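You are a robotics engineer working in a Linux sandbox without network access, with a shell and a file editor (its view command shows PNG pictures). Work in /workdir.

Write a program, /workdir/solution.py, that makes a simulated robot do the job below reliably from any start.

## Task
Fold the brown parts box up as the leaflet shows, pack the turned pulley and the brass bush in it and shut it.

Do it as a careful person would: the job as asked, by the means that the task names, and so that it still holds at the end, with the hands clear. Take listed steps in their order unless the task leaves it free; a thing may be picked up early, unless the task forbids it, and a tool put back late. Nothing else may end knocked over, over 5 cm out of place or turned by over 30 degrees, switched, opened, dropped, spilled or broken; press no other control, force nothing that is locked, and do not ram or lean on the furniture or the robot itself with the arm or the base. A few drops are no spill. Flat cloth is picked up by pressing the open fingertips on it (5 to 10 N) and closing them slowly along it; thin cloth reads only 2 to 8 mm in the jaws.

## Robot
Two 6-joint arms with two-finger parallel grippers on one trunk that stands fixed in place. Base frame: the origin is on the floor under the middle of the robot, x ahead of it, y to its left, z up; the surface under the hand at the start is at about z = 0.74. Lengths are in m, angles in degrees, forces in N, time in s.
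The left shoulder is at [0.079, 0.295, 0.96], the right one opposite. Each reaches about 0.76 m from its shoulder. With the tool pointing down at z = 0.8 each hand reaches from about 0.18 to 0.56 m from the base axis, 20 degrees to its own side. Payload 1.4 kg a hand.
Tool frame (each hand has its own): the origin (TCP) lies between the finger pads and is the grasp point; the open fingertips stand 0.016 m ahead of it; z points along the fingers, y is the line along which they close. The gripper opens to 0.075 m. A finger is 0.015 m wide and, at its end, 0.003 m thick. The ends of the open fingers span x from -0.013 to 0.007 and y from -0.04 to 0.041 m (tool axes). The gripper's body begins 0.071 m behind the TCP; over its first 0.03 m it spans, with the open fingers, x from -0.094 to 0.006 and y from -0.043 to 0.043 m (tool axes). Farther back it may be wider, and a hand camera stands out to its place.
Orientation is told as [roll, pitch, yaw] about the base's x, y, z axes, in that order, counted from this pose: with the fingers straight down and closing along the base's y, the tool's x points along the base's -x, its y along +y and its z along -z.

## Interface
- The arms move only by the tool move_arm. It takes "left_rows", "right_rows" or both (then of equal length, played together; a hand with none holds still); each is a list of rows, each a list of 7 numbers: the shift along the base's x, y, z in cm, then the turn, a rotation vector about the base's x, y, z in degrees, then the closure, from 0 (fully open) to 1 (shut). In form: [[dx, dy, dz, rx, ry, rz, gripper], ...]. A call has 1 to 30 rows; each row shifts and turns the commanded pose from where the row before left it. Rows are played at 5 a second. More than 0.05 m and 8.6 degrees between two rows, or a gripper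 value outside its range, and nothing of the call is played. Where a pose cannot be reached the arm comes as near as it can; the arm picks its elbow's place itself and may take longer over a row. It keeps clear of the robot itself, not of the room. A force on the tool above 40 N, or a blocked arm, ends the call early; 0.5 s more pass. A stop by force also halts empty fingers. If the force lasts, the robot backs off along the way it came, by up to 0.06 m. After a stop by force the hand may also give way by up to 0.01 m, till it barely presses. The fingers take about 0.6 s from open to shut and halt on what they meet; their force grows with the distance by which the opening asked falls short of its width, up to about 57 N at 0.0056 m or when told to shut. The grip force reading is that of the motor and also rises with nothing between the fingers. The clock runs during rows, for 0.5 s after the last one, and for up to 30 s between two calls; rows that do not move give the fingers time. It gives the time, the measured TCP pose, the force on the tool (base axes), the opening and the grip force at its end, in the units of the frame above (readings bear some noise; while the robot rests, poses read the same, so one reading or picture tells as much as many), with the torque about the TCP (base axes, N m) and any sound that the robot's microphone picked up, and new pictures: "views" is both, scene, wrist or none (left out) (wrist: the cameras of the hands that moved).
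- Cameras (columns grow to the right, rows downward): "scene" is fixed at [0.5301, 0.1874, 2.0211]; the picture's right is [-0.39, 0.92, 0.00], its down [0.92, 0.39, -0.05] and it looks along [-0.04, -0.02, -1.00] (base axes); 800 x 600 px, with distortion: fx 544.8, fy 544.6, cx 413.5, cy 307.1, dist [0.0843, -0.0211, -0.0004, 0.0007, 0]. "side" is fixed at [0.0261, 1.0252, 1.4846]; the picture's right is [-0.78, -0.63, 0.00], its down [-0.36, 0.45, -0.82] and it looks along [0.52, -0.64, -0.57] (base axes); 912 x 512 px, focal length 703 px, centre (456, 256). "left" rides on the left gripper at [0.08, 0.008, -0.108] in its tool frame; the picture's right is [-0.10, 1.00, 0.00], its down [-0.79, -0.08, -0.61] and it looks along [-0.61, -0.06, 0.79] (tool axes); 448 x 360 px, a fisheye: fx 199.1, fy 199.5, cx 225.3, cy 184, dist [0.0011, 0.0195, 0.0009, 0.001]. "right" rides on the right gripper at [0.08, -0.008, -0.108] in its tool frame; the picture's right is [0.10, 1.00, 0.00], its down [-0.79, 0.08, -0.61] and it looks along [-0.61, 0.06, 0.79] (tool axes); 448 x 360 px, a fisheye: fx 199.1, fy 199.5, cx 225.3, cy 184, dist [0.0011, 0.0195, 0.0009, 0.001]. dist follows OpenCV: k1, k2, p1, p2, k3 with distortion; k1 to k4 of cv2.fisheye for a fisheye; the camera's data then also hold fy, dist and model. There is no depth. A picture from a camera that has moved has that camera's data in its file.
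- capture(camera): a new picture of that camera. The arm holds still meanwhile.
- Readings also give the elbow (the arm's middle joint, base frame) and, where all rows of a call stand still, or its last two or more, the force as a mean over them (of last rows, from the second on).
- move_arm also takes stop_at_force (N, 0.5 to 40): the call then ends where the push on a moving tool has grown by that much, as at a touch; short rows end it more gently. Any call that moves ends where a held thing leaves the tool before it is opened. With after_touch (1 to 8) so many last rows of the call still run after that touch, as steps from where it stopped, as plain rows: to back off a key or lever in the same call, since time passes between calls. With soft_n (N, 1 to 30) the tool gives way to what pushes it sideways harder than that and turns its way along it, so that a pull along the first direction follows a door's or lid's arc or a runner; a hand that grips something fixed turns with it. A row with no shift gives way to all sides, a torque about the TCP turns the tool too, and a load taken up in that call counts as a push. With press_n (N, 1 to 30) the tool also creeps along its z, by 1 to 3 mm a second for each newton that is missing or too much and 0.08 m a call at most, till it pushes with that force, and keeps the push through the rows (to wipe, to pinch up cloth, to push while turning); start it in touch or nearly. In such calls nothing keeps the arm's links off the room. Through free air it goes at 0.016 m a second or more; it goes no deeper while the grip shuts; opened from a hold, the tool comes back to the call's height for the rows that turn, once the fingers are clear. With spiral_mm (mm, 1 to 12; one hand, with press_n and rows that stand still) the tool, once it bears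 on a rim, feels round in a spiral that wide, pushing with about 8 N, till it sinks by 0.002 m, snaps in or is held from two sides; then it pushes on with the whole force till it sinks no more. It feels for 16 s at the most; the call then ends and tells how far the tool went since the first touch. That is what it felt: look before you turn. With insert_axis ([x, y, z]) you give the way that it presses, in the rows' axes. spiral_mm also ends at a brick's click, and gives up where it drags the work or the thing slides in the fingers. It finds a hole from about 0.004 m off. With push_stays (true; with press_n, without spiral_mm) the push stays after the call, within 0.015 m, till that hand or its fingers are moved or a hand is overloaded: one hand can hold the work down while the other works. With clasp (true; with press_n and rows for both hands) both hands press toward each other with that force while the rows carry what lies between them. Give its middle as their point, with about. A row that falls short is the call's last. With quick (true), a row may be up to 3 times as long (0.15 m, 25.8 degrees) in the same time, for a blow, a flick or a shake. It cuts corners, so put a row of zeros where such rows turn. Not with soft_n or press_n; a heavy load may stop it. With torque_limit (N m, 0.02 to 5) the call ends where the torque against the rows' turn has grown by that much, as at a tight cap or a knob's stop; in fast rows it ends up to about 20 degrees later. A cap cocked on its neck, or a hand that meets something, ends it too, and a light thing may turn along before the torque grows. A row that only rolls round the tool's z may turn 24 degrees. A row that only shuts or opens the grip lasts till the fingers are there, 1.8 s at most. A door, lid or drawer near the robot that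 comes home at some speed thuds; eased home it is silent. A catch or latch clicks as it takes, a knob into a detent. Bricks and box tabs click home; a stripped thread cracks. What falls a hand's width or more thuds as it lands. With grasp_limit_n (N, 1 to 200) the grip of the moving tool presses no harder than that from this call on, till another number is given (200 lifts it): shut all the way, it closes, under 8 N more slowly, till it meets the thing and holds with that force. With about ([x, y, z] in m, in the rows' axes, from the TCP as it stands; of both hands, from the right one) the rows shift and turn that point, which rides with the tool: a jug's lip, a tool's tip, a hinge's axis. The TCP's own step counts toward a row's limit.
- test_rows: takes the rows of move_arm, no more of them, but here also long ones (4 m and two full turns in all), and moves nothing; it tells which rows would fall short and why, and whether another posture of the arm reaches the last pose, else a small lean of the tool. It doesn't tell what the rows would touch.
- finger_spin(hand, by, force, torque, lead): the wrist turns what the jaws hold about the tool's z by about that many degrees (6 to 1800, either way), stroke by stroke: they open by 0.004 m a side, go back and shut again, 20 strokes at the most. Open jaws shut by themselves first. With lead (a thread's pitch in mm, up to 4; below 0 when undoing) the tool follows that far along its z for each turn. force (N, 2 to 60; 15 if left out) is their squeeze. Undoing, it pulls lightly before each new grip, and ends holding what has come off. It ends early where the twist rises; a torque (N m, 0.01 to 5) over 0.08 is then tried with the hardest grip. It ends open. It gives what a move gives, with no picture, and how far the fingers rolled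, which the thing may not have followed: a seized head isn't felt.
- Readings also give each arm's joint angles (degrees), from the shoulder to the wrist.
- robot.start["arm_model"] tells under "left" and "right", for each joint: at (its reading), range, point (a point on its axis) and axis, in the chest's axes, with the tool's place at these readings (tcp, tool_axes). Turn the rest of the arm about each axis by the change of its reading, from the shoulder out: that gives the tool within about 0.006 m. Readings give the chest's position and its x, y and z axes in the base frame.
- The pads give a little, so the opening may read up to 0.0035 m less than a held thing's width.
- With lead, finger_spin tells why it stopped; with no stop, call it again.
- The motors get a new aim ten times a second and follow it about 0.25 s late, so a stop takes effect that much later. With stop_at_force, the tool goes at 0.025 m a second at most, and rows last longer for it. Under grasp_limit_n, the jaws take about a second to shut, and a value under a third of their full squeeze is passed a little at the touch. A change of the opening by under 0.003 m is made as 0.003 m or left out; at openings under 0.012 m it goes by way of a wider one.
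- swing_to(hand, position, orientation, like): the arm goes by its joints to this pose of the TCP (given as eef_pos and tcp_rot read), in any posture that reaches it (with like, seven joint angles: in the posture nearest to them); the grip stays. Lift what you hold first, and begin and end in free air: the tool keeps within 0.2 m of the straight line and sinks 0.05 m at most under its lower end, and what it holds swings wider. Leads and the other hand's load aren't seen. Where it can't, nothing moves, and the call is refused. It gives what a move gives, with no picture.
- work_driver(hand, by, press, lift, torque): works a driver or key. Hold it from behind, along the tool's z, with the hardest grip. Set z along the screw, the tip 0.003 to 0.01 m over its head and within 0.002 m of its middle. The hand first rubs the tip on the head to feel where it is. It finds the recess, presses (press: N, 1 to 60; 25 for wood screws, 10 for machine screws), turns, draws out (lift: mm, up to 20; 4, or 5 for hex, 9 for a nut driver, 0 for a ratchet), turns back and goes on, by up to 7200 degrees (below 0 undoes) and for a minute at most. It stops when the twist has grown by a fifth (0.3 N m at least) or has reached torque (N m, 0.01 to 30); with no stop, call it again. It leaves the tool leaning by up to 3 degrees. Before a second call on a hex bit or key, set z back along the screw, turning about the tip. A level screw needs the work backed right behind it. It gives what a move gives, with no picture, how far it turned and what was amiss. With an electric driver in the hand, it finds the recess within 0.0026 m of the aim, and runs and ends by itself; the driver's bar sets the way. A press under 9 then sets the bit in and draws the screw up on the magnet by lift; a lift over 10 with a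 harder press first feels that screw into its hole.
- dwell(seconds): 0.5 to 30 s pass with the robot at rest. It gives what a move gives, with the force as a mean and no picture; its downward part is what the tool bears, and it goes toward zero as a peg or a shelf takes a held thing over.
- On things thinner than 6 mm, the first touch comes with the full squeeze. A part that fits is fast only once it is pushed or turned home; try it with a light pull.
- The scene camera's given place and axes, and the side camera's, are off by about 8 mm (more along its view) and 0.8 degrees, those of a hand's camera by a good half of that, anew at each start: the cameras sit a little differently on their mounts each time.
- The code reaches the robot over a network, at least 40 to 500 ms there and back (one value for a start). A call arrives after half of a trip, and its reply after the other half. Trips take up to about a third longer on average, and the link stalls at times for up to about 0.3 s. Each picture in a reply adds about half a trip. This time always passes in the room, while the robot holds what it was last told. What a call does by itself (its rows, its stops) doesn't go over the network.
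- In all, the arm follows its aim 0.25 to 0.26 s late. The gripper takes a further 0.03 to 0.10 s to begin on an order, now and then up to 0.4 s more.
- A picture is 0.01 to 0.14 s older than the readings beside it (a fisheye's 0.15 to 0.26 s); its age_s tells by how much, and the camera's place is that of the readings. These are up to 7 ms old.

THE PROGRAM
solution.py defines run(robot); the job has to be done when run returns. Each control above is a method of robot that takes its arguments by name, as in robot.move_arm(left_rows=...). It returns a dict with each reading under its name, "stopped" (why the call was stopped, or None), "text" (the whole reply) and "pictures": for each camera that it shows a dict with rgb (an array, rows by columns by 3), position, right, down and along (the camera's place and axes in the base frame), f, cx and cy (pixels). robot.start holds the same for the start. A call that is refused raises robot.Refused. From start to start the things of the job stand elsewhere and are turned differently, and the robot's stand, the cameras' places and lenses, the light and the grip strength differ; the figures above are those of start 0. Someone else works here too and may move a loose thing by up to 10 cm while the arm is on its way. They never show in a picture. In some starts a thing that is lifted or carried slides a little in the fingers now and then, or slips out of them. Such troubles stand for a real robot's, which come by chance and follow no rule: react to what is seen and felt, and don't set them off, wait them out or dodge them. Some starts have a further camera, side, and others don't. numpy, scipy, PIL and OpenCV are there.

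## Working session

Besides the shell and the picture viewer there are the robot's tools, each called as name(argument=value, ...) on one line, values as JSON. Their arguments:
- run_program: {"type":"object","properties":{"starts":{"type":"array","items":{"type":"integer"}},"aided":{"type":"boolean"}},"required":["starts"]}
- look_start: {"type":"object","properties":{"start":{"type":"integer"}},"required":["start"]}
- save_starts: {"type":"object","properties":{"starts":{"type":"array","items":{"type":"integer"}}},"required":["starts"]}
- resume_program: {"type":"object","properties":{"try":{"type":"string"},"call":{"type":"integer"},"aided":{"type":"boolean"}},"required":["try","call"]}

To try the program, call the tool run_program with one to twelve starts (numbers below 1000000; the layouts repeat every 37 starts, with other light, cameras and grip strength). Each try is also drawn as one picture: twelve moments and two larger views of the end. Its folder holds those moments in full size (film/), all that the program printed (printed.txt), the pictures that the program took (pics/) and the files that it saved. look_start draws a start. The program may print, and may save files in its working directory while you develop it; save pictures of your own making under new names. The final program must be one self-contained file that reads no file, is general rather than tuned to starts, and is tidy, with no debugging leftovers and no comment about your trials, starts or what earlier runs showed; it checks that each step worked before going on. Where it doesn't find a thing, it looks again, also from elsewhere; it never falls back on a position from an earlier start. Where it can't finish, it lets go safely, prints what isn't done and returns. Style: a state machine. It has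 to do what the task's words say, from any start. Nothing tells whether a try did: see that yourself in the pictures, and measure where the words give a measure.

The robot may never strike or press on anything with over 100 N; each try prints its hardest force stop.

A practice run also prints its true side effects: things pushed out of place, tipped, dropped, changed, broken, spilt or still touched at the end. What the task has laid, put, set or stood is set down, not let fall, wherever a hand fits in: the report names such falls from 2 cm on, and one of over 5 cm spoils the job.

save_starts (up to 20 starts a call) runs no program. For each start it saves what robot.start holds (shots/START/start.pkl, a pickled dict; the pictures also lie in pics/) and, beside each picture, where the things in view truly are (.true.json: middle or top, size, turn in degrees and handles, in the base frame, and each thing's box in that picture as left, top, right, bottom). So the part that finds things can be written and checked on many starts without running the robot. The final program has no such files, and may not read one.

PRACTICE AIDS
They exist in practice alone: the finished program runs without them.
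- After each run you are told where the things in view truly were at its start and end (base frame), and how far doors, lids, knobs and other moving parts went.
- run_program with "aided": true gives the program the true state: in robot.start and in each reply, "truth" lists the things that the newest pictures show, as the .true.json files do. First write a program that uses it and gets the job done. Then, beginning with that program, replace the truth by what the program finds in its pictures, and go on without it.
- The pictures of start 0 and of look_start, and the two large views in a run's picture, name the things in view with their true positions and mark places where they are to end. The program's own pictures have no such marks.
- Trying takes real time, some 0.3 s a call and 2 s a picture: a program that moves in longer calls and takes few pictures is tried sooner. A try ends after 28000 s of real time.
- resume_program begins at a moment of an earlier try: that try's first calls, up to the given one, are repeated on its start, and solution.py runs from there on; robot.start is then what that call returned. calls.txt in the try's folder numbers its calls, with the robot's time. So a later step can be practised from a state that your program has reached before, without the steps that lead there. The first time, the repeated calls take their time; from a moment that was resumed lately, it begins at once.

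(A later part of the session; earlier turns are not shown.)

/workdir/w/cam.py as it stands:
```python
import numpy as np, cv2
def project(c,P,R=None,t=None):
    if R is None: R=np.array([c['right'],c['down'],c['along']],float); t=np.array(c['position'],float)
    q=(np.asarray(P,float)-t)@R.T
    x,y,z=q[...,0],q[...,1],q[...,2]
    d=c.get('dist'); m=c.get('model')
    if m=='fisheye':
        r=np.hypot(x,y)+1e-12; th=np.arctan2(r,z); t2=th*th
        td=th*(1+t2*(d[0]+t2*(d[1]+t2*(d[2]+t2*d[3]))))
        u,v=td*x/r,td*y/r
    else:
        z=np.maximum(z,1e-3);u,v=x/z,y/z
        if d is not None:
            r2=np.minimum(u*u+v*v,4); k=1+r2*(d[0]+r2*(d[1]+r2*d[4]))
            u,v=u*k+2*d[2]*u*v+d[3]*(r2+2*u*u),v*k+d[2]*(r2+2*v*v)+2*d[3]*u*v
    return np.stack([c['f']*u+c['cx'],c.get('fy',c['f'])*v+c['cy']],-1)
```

```bash
cd /workdir; wc -l w/*.py solution.py; cat solution.py
```

```text
   16 w/cam.py
   49 w/collfit.py
  215 w/core.py
   13 w/dry.py
   58 w/fit.py
   32 w/geo.py
   68 w/lib.py
  169 w/ops.py
   48 w/rect.py
   22 w/t1.py
   27 w/t2.py
   44 w/t3.py
   16 w/t4.py
   17 w/t5.py
   10 w/t6.py
   18 w/top.py
   13 solution.py
  835 total
import sys,os
sys.path.insert(0,'/workdir/w')
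from ops import *
def run(robot):
    g=load('039_start10/pinch',robot); h='right'; a=g.arm[h]
    l=g.arm['left']; l.aim=l.q.copy(); l.cmd=l.chain(l.q)[:2]; l.push[:]=0; l.load=np.zeros(3)
    R=head(g,h,0); g.go(h,[wp(g,(10,-58,9),R,.6)],rest=1); up(g,h); home(g,'left'); reset(g,'left'); reset(g,'right'); tru(g)
    g.go('left',[(None,None,None)],rest=2); g.show('left')
    R=head(g,h,90); g.go(h,turn_to(g,h,(0,-57,80),R,.3))
    for F in (0,5,10,15,20,26):
        g.go(h,[wp(g,(0,-56,61),R,.3,5,(0,0,-F))],rest=2); g.show(h,str(F)); g.ang()
    g.took(g.r.dwell(seconds=5)); g.ang(); up(g,h); g.ang(); g.save('front')
    g.go(h,[wp(g,(-30,0,150),head(g,h,70,0),0)],rest=3); g.cap('right')
```

```bash
cd /workdir; cat w/core.py
```

```text
import numpy as np, cv2, pickle
from lib import rv,rx,ry,rz,rpy,R0,to_rpy,IDX
from cam import project
from fit import fit,camR,draw
np.set_printoptions(precision=1,suppress=True,linewidth=200)
SIDES=('left','right'); TABLE=0.74
import builtins,os
def print(*a):
    if os.path.basename(os.path.dirname(os.getcwd()))=='runs':
        with open('out.txt','a') as f: builtins.print(*a,file=f)
    else: builtins.print(*a)
def vr(R):
    w=np.array([R[2,1]-R[1,2],R[0,2]-R[2,0],R[1,0]-R[0,1]])/2; s=np.linalg.norm(w)
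    if s<1e-3 and np.trace(R)<0: return cv2.Rodrigues(R)[0].ravel()
    return w*np.arctan2(s,(np.trace(R)-1)/2)/s if s>1e-12 else w
def cross(a,b): return np.stack([a[...,1]*b[...,2]-a[...,2]*b[...,1],a[...,2]*b[...,0]-a[...,0]*b[...,2],a[...,0]*b[...,1]-a[...,1]*b[...,0]],-1)
def skew(v): return np.array([[0,-v[2],v[1]],[v[2],0,-v[0]],[-v[1],v[0],0]])
D=np.radians
# offsets 6, sag 3, backlash 6, camera turn 3, camera shift 3, base tilt 2, base shift 3, links 2
PRIOR=np.r_[D([1,1,1,2,2,2]),D([.1,.15,.6]),D([.1]*6),D([.45]*3),[.002,.002,.004],D([.6,.6]),[.002]*3,[.0015]*2]
MEAN=np.r_[np.zeros(6),D([.03,0,.4]),D([-.15,-.05,-.03,-.06,-.1,-.08]),np.zeros(13)]
NP=len(PRIOR)
STIFF=np.array([80,80,80,10,10,10.])
TIP=np.array([-0.002,0,0.016])
class Arm:
    point=TIP
    def __init__(s,side,start):
        m=start['arm_model'][side]; chest=np.array([0,0,0.96]); s.side=side
        s.at=D(np.array(m['at'])[IDX]); s.rng=D(np.array(m['range'])[IDX])
        s.pt=np.array(m['point'])[IDX]+chest; s.ax=np.array(m['axis'])[IDX]; s.ax/=np.linalg.norm(s.ax,axis=1)[:,None]
        s.p=np.array(m['tcp'])+chest; u,_,v=np.linalg.svd(np.array(m['tool_axes']).T); s.R=u@v
        s.th=MEAN.copy(); s.play=np.zeros(6); s.q=s.at.copy(); s.grip=0.
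        s.read(start); s.aim=s.q.copy(); s.push=np.zeros(6); s.cmd=(np.array(start[side+'_eef_pos']),rpy(*start[side+'_tcp_rot']))
        c=start['pictures'][side]; p,R=s.cmd
        s.camR=R.T@camR(c).T; s.camp=R.T@(c['position']-p)
        s.band=D([.35,1.2,.8,.75,.75,.62]); s.bias=D([.1,.15,.1,0,0,.1])
    def chain(s,q):
        R=np.eye(3);t=np.zeros(3);A=np.empty((6,3));P=np.empty((6,3))
        for i in range(6):
            A[i]=R@s.ax[i];P[i]=R@s.pt[i]+t
            R=R@rv(s.ax[i]*(q[i]-s.at[i])); t=P[i]-R@s.pt[i]
        return R@s.p+t,R@s.R,A,P
    @staticmethod
    def weight(R,A,P):
        c=np.array([(P[1]+P[2])/2,(P[2]+P[3])/2,P[4],P[5]+R[:,2]*.02]); m=np.array([1.2,1.,.45,1.1])*9.8
        return np.array([A[i]@(m[i-1:,None]*np.c_[P[i,1]-c[i-1:,1],c[i-1:,0]-P[i,0],np.zeros(5-i)]).sum(0) for i in (1,2,3)])
    def true(s,q,play=0,th=None):
        th=s.th if th is None else th
        _,R,A,P=s.chain(q); d=th[:6]+th[9:15]*play; d[1:4]+=th[6:9]*s.weight(R,A,P)
        p,R,A,P=s.chain(q+d)
        p=p+th[26]*(P[2]-P[1])/.264+th[27]*(P[3]-P[2])/.252
        B=rv([th[21],th[22],0])
        return B@(p-P[0])+P[0]+th[23:26],B@R,A,P
    def camera(s,q,play,th=None):
        th=s.th if th is None else th
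        p,R,_,_=s.true(q,play,th)
        return p+R@(s.camp+th[18:21]),R@s.camR@rv(th[15:18])
    def solve(s,p,R,q,model=None,n=40):
        model=model or s.true; q=q.copy()
        for _ in range(n):
            pp,RR,A,P=model(q); e=np.r_[p-pp,.2*vr(R@RR.T)]
            if e@e<1e-9: break
            J=np.vstack([cross(A,pp-P).T,.2*A.T])
            d=J.T@np.linalg.solve(J@J.T+2e-5*np.eye(6),e)
            q=np.clip(q+d*min(1,.4/np.abs(d).max()),s.rng[:,0]+.02,s.rng[:,1]-.02)
        return q,np.sqrt(e@e)
    def read(s,r):
        q=D(np.array(r[s.side+'_joint angles'])[IDX])
        q2,e=s.solve(np.array(r[s.side+'_eef_pos']),rpy(*r[s.side+'_tcp_rot']),q,s.chain,5)
        if np.abs(q2-q).max()<.02: q=q2
        s.play=np.clip(s.play+(q-s.q)/D(.25),-1,1); s.q=q
        s.force=np.array(r[s.side+'_contact_force']); s.opening=r[s.side+'_opening']
    def tip(s,q=None):
        p,R,_,_=s.true(s.q if q is None else q,s.play if q is None else 0); return p+R@s.point,R
    load=np.zeros(3)
    def path(s,wps,step,turn):
        """waypoints (tip, R, grip, step, force) -> joint steps"""
        q=s.aim; p,R=s.tip(q); g=s.grip; F=s.load; out=[]
        for wp in wps:
            p1,R1,g1,st,F1=(*wp,None,None,None,None)[:5]
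            p1=p if p1 is None else np.array(p1,float); R1=R if R1 is None else R1; g=g if g1 is None else g1
            F1=np.zeros(3) if F1 is None else np.array(F1,float); st=st or step
            w=vr(R1@R.T); n=int(max(1,np.ceil(np.linalg.norm(p1-p)/st-.01),np.ceil(np.linalg.norm(w)/D(turn)-.01),np.ceil(np.linalg.norm(F1-F)/4-.01)))
            for k in range(1,n+1):
                Rk=rv(w*k/n)@R; q,e=s.solve(p+(p1-p)*k/n-Rk@s.point,Rk,q)
                if e>.002 and k==n: print('!! reach',s.side,'%.1f'%(e*1e3),np.degrees(q))
                out.append((q,g,F+(F1-F)*k/n))
            p,R,F=p1,R1,F1
        return out
    def torque(s,q,F):
        p,R,A,P=s.chain(q); return cross(A,p+R@s.point-P)@F
    def row(s,q,g,F,ff=1):
        s.push=np.clip(s.push+(q-s.aim)/D(.1),-1,1)*ff; s.aim=q; s.grip=g; s.load=F
        p,R,_,_=s.chain(q+s.push*s.band-s.bias+s.torque(q,F)/STIFF)
        r=np.r_[(p-s.cmd[0])*100,np.degrees(vr(R@s.cmd[1].T))]; s.cmd=(p,R)
        return r
    def felt(s):
        """force that the tip exerts, from how far the joints trail their command"""
        p,R,A,P=s.chain(s.q); J=cross(A,p+R@s.point-P); W=1/(s.band*STIFF)
        tau=STIFF*(s.aim-s.q)+s.torque(s.aim,s.load)
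        return np.linalg.lstsq(J*W[:,None],tau*W,rcond=None)[0]
class Rig:
    def __init__(s,robot):
        s.r=robot; s.last=robot.start; s.arm={h:Arm(h,robot.start) for h in SIDES}; s.log=[]
        s.P=np.diag(np.r_[PRIOR,PRIOR,.02,.02,.05]**2); s.box=np.zeros(3); s.angles={}
    def __getstate__(s): return {k:v for k,v in s.__dict__.items() if k not in('r','log','last')}
    def save(s,name): pickle.dump(s,open(name+'.pkl','wb')); print('SAVED',name,s.last['time'])
    def B(s): return rz(np.degrees(s.box[2]))
    def W(s,x,y,z): return s.B()@np.array([x,y,z])/1e3+[s.box[0],s.box[1],TABLE]
    def toB(s,p): return s.B().T@(p-np.array([s.box[0],s.box[1],TABLE]))*1e3
    def play(s,paths,rest=0,views='none',ff=1,**k):
        n=max(len(p) for p in paths.values())+rest; rows={h:[] for h in paths}
        for i in range(n):
            st={h:p[min(i,len(p)-1)] for h,p in paths.items()}
            r={h:s.arm[h].row(*st[h],ff) for h in paths}
            m=int(max(1,*[np.ceil(max(np.linalg.norm(v[:3])/4.9,np.linalg.norm(v[3:])/8.5)) for v in r.values()]))
            for h in paths: rows[h]+=[[*map(float,r[h]/m),float(st[h][1])]]*m
        n=len(next(iter(rows.values())))
        for i in range(0,n,30):
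            s.took(s.r.move_arm(**{h+'_rows':r[i:i+30] for h,r in rows.items()},views=views if i+30>=n else 'none',**k))
            extra=[l for l in s.last['text'].split('\n') if not any(l.startswith(x) for x in('stops so far','time','left_','right_','chest','left joints','right joints'))]
            if extra: print('   >>',s.last['time'],extra)
            if s.last['stopped']:
                print('STOP',s.last['stopped'])
                for h in SIDES:
                    a=s.arm[h]; a.aim=a.q.copy(); a.cmd=a.chain(a.q)[:2]; a.push[:]=0; a.load=np.zeros(3)
                if 'held thing' in s.last['stopped']: break
                raise RuntimeError('stopped')
        return s.last
    def took(s,r):
        s.last=r
        for a in s.arm.values(): a.read(r)
        s.log.append(dict(r,arms={h:(a.q,a.aim,a.push.copy(),a.play,a.cmd) for h,a in s.arm.items()},box=s.box.copy()))
        s.truth(r)
    def truth(s,r):
        for t in r.get('truth',[]):
            n=t['name'].replace('brown parts box','').strip()
            if 'now' in t: s.angles[n]=t['now']
            elif n=='': s.tbox=t
    def move(s,left=None,right=None,step=.03,turn=7,**k):
        return s.play({h:s.arm[h].path(w,step,turn) for h,w in(('left',left),('right',right)) if w},**k)
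    def go(s,h,wps,**k): return s.move(**{h:wps},**k)
    def cap(s,c):
        r=s.r.capture(camera=c); s.log.append(dict(r,arms={h:(a.q,a.aim,a.push.copy(),a.play,a.cmd) for h,a in s.arm.items()},box=s.box.copy())); s.truth(r); return r['pictures'][c]
    def show(s,h,tag=''):
        a=s.arm[h]; p,R=a.tip(); pa,Ra=a.tip(a.aim)
        print(tag,h[0],'t',s.last['time'],'tip',s.toB(p),'err',s.B().T@(p-pa)*1e3,'felt',s.B().T@a.felt(),'F',s.B().T@a.force,'op',round(a.opening*1e3,1))
    def ang(s,tag=''):
        print(tag,'box',s.tbox['centre'],s.tbox['yaw'],s.tbox['tilt'],{''.join(w[0] for w in k.split()):round(v) for k,v in sorted(s.angles.items()) if abs(v)>.5})
    def predict(s,h,x):
        a=s.arm[h]; i=SIDES.index(h)*NP; t,R=a.camera(a.q,a.play,x[i:i+NP]); B=rz(np.degrees(x[-1]))
        return B.T@(t-[x[-3],x[-2],TABLE]),B.T@R
    def see(s,h,c,quiet=False):
        a=s.arm[h]; x=np.r_[s.arm['left'].th,s.arm['right'].th,s.box]
        t,R=s.predict(h,x); Rm,tm,info=fit(c,R.T,t); Rm=Rm.T
        if len(info['r'])<80 or np.median(np.abs(info['r']))>.4: print('bad fit',len(info['r'])); return False
        i=SIDES.index(h)*NP; idx=[*range(i,i+NP),-3,-2,-1]; H=np.zeros((6,len(x)))
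        for k in idx:
            d=np.zeros(len(x)); d[k]=1e-5; t1,R1=s.predict(h,x+d); H[:,k]=np.r_[t1-t,vr(R.T@R1)]/1e-5
        e=np.r_[tm-t,vr(R.T@Rm)]; Jq=H[:,i:i+6]
        N=info['cov']*4+Jq@Jq.T*D(.06)**2+np.diag([3e-4]*3+[D(.05)]*3)**2
        S=H@s.P@H.T+N; K=s.P@H.T@np.linalg.inv(S); x=x+K@e; s.P=s.P-K@S@K.T
        s.arm['left'].th,s.arm['right'].th,s.box=x[:NP],x[NP:2*NP],x[-3:]
        p=s.toB(a.tip()[0])/1e3
        if not quiet: print('see',h[0],len(info['r']),'innov at tip',(e[:3]+np.cross(R@e[3:],p-t))*1e3,np.degrees(e[3:]),'chi %.1f'%(e@np.linalg.solve(S,e)))
        return True
def tool(az,lean=0,spin=0,side=0):
    """fingers down, leaning so that they point `lean` deg toward azimuth az; spin about own z"""
    return rz(az)@rx(side)@ry(-lean)@rz(spin)@R0
def calibrate(g,h,n=8):
    a=g.arm[h]; sg=1 if h=='left' else -1
    V=[(0,0,.12,0,0,0),(-.04,.05,.07,-20,50,15),(-.04,-.05,.07,20,70,-15),(.03,.0,.05,25,-20,20),(.0,.05,.06,-10,-70,-20),(-.06,-.04,.04,15,-50,0),(0,0,.04,30,0,-20),(-.03,0,.03,0,20,20)]
    for dx,dy,z,lean,spin,side in V[:n]:
        p=np.array([g.box[0]+dx,g.box[1]+dy+sg*.03,TABLE+z]); az=np.degrees(np.arctan2(p[1]-sg*.3,p[0]-.06))
        r=g.go(h,[(p,tool(az,lean,spin,side),0)],rest=3,views='wrist'); g.see(h,r['pictures'][h]); g.show(h)
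def park(g,h,grip=None):
    sg=1 if h=='left' else -1; p,R=g.arm[h].tip(g.arm[h].aim)
    g.go(h,[([p[0],p[1],max(p[2],.88)],None,None),([.27,sg*.3,.92],tool(0),grip)])
def load(path,robot):
    g=pickle.load(open('/workdir/runs/'+path+'.pkl','rb')); g.r=robot; g.last=robot.start; g.log=[]
    if robot.start:
        for h,a in g.arm.items():
            d=np.linalg.norm(a.chain(a.q)[0]-robot.start[h+'_eef_pos'])
            if d>.006: raise RuntimeError('state mismatch %s %.3f'%(h,d))
    return g
def bt(g,az=90,lean=0,spin=0,side=0):
    """tool() in box axes"""
    return g.B()@tool(az,lean,spin,side)
def press(g,h,x,y,R,depth=12,z=3):
    g.go(h,[(g.W(x,y,z+40),R,1),(g.W(x,y,z+3),R,1,.012),(g.W(x,y,z-depth),R,1,.005)],rest=1); g.show(h,'press')

def finger(sign,grip): return TIP+[0,sign*.0376*(1-grip),0]
# name: parent, pivot (x,y), axis
HINGE={'ls':('',(-91.5,0),(0,1)),'rs':('',(91.5,0),(0,-1)),'lfe':('ls',(0,-58.3),(-1,0)),'rfe':('rs',(0,-58.3),(-1,0)),'lbe':('ls',(0,58.3),(1,0)),'rbe':('rs',(0,58.3),(1,0)),
 'fw':('',(0,-61.5),(-1,0)),'wt':('fw',(0,-119.6),(-1,0)),'iw':('wt',(0,-126.4),(-1,0)),'bw':('',(0,61.5),(1,0)),'l':('bw',(0,119.6),(1,0)),'llw':('l',(-87,0),(0,1)),'rlw':('l',(87,0),(0,-1)),'lf':('l',(0,232.5),(1,0))}
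def on(n,P,A):
    P=np.array(P,float)
    while n:
        par,pv,ax=HINGE[n]; o=np.array([*pv,1.5]); P=(P-o)@rv(np.array([*ax,0.])*D(A.get(n,0))).T+o; n=par
    return P
def A(g): return {''.join(w[0] for w in k.split()):v for k,v in g.angles.items()}
def angle_at(n,p,r0,ang):
    """hinge angle at which a point lying like r0 on panel n points at p"""
    th=np.arange(0,200,.25); P=np.array([on(n,r0,dict(ang,**{n:t})) for t in th]); return th[np.argmin(np.linalg.norm(P-p,axis=1))]
def dump(g,name='log'): pickle.dump([{k:v for k,v in r.items() if k not in('pictures',)} for r in g.log],open(name+'.pkl','wb'))

def wp(g,P,R=None,grip=None,step=None,F=(0,0,0)): return (g.W(*P),R,grip,step and step/1e3,g.B()@np.array(F,float))
def normal(n,ang): return on(n,(0,0,2.5),ang)-on(n,(0,0,1.5),ang)
def resync(g):
    """box pose from truth"""
    t=g.tbox; g.box[:2]=t['centre'][:2]

def reset(g,h):
    a=g.arm[h]; p,R=a.chain(a.q)[:2]; o=to_rpy(R); g.took(g.r.swing_to(hand=h,position=list(map(float,p)),orientation=list(map(float,o))))
    a.aim=a.q.copy(); a.cmd=(p,R); a.push[:]=0; a.load=np.zeros(3); print('reset',h,(a.chain(a.q)[0]-p)*1e3,g.last['time'])
```

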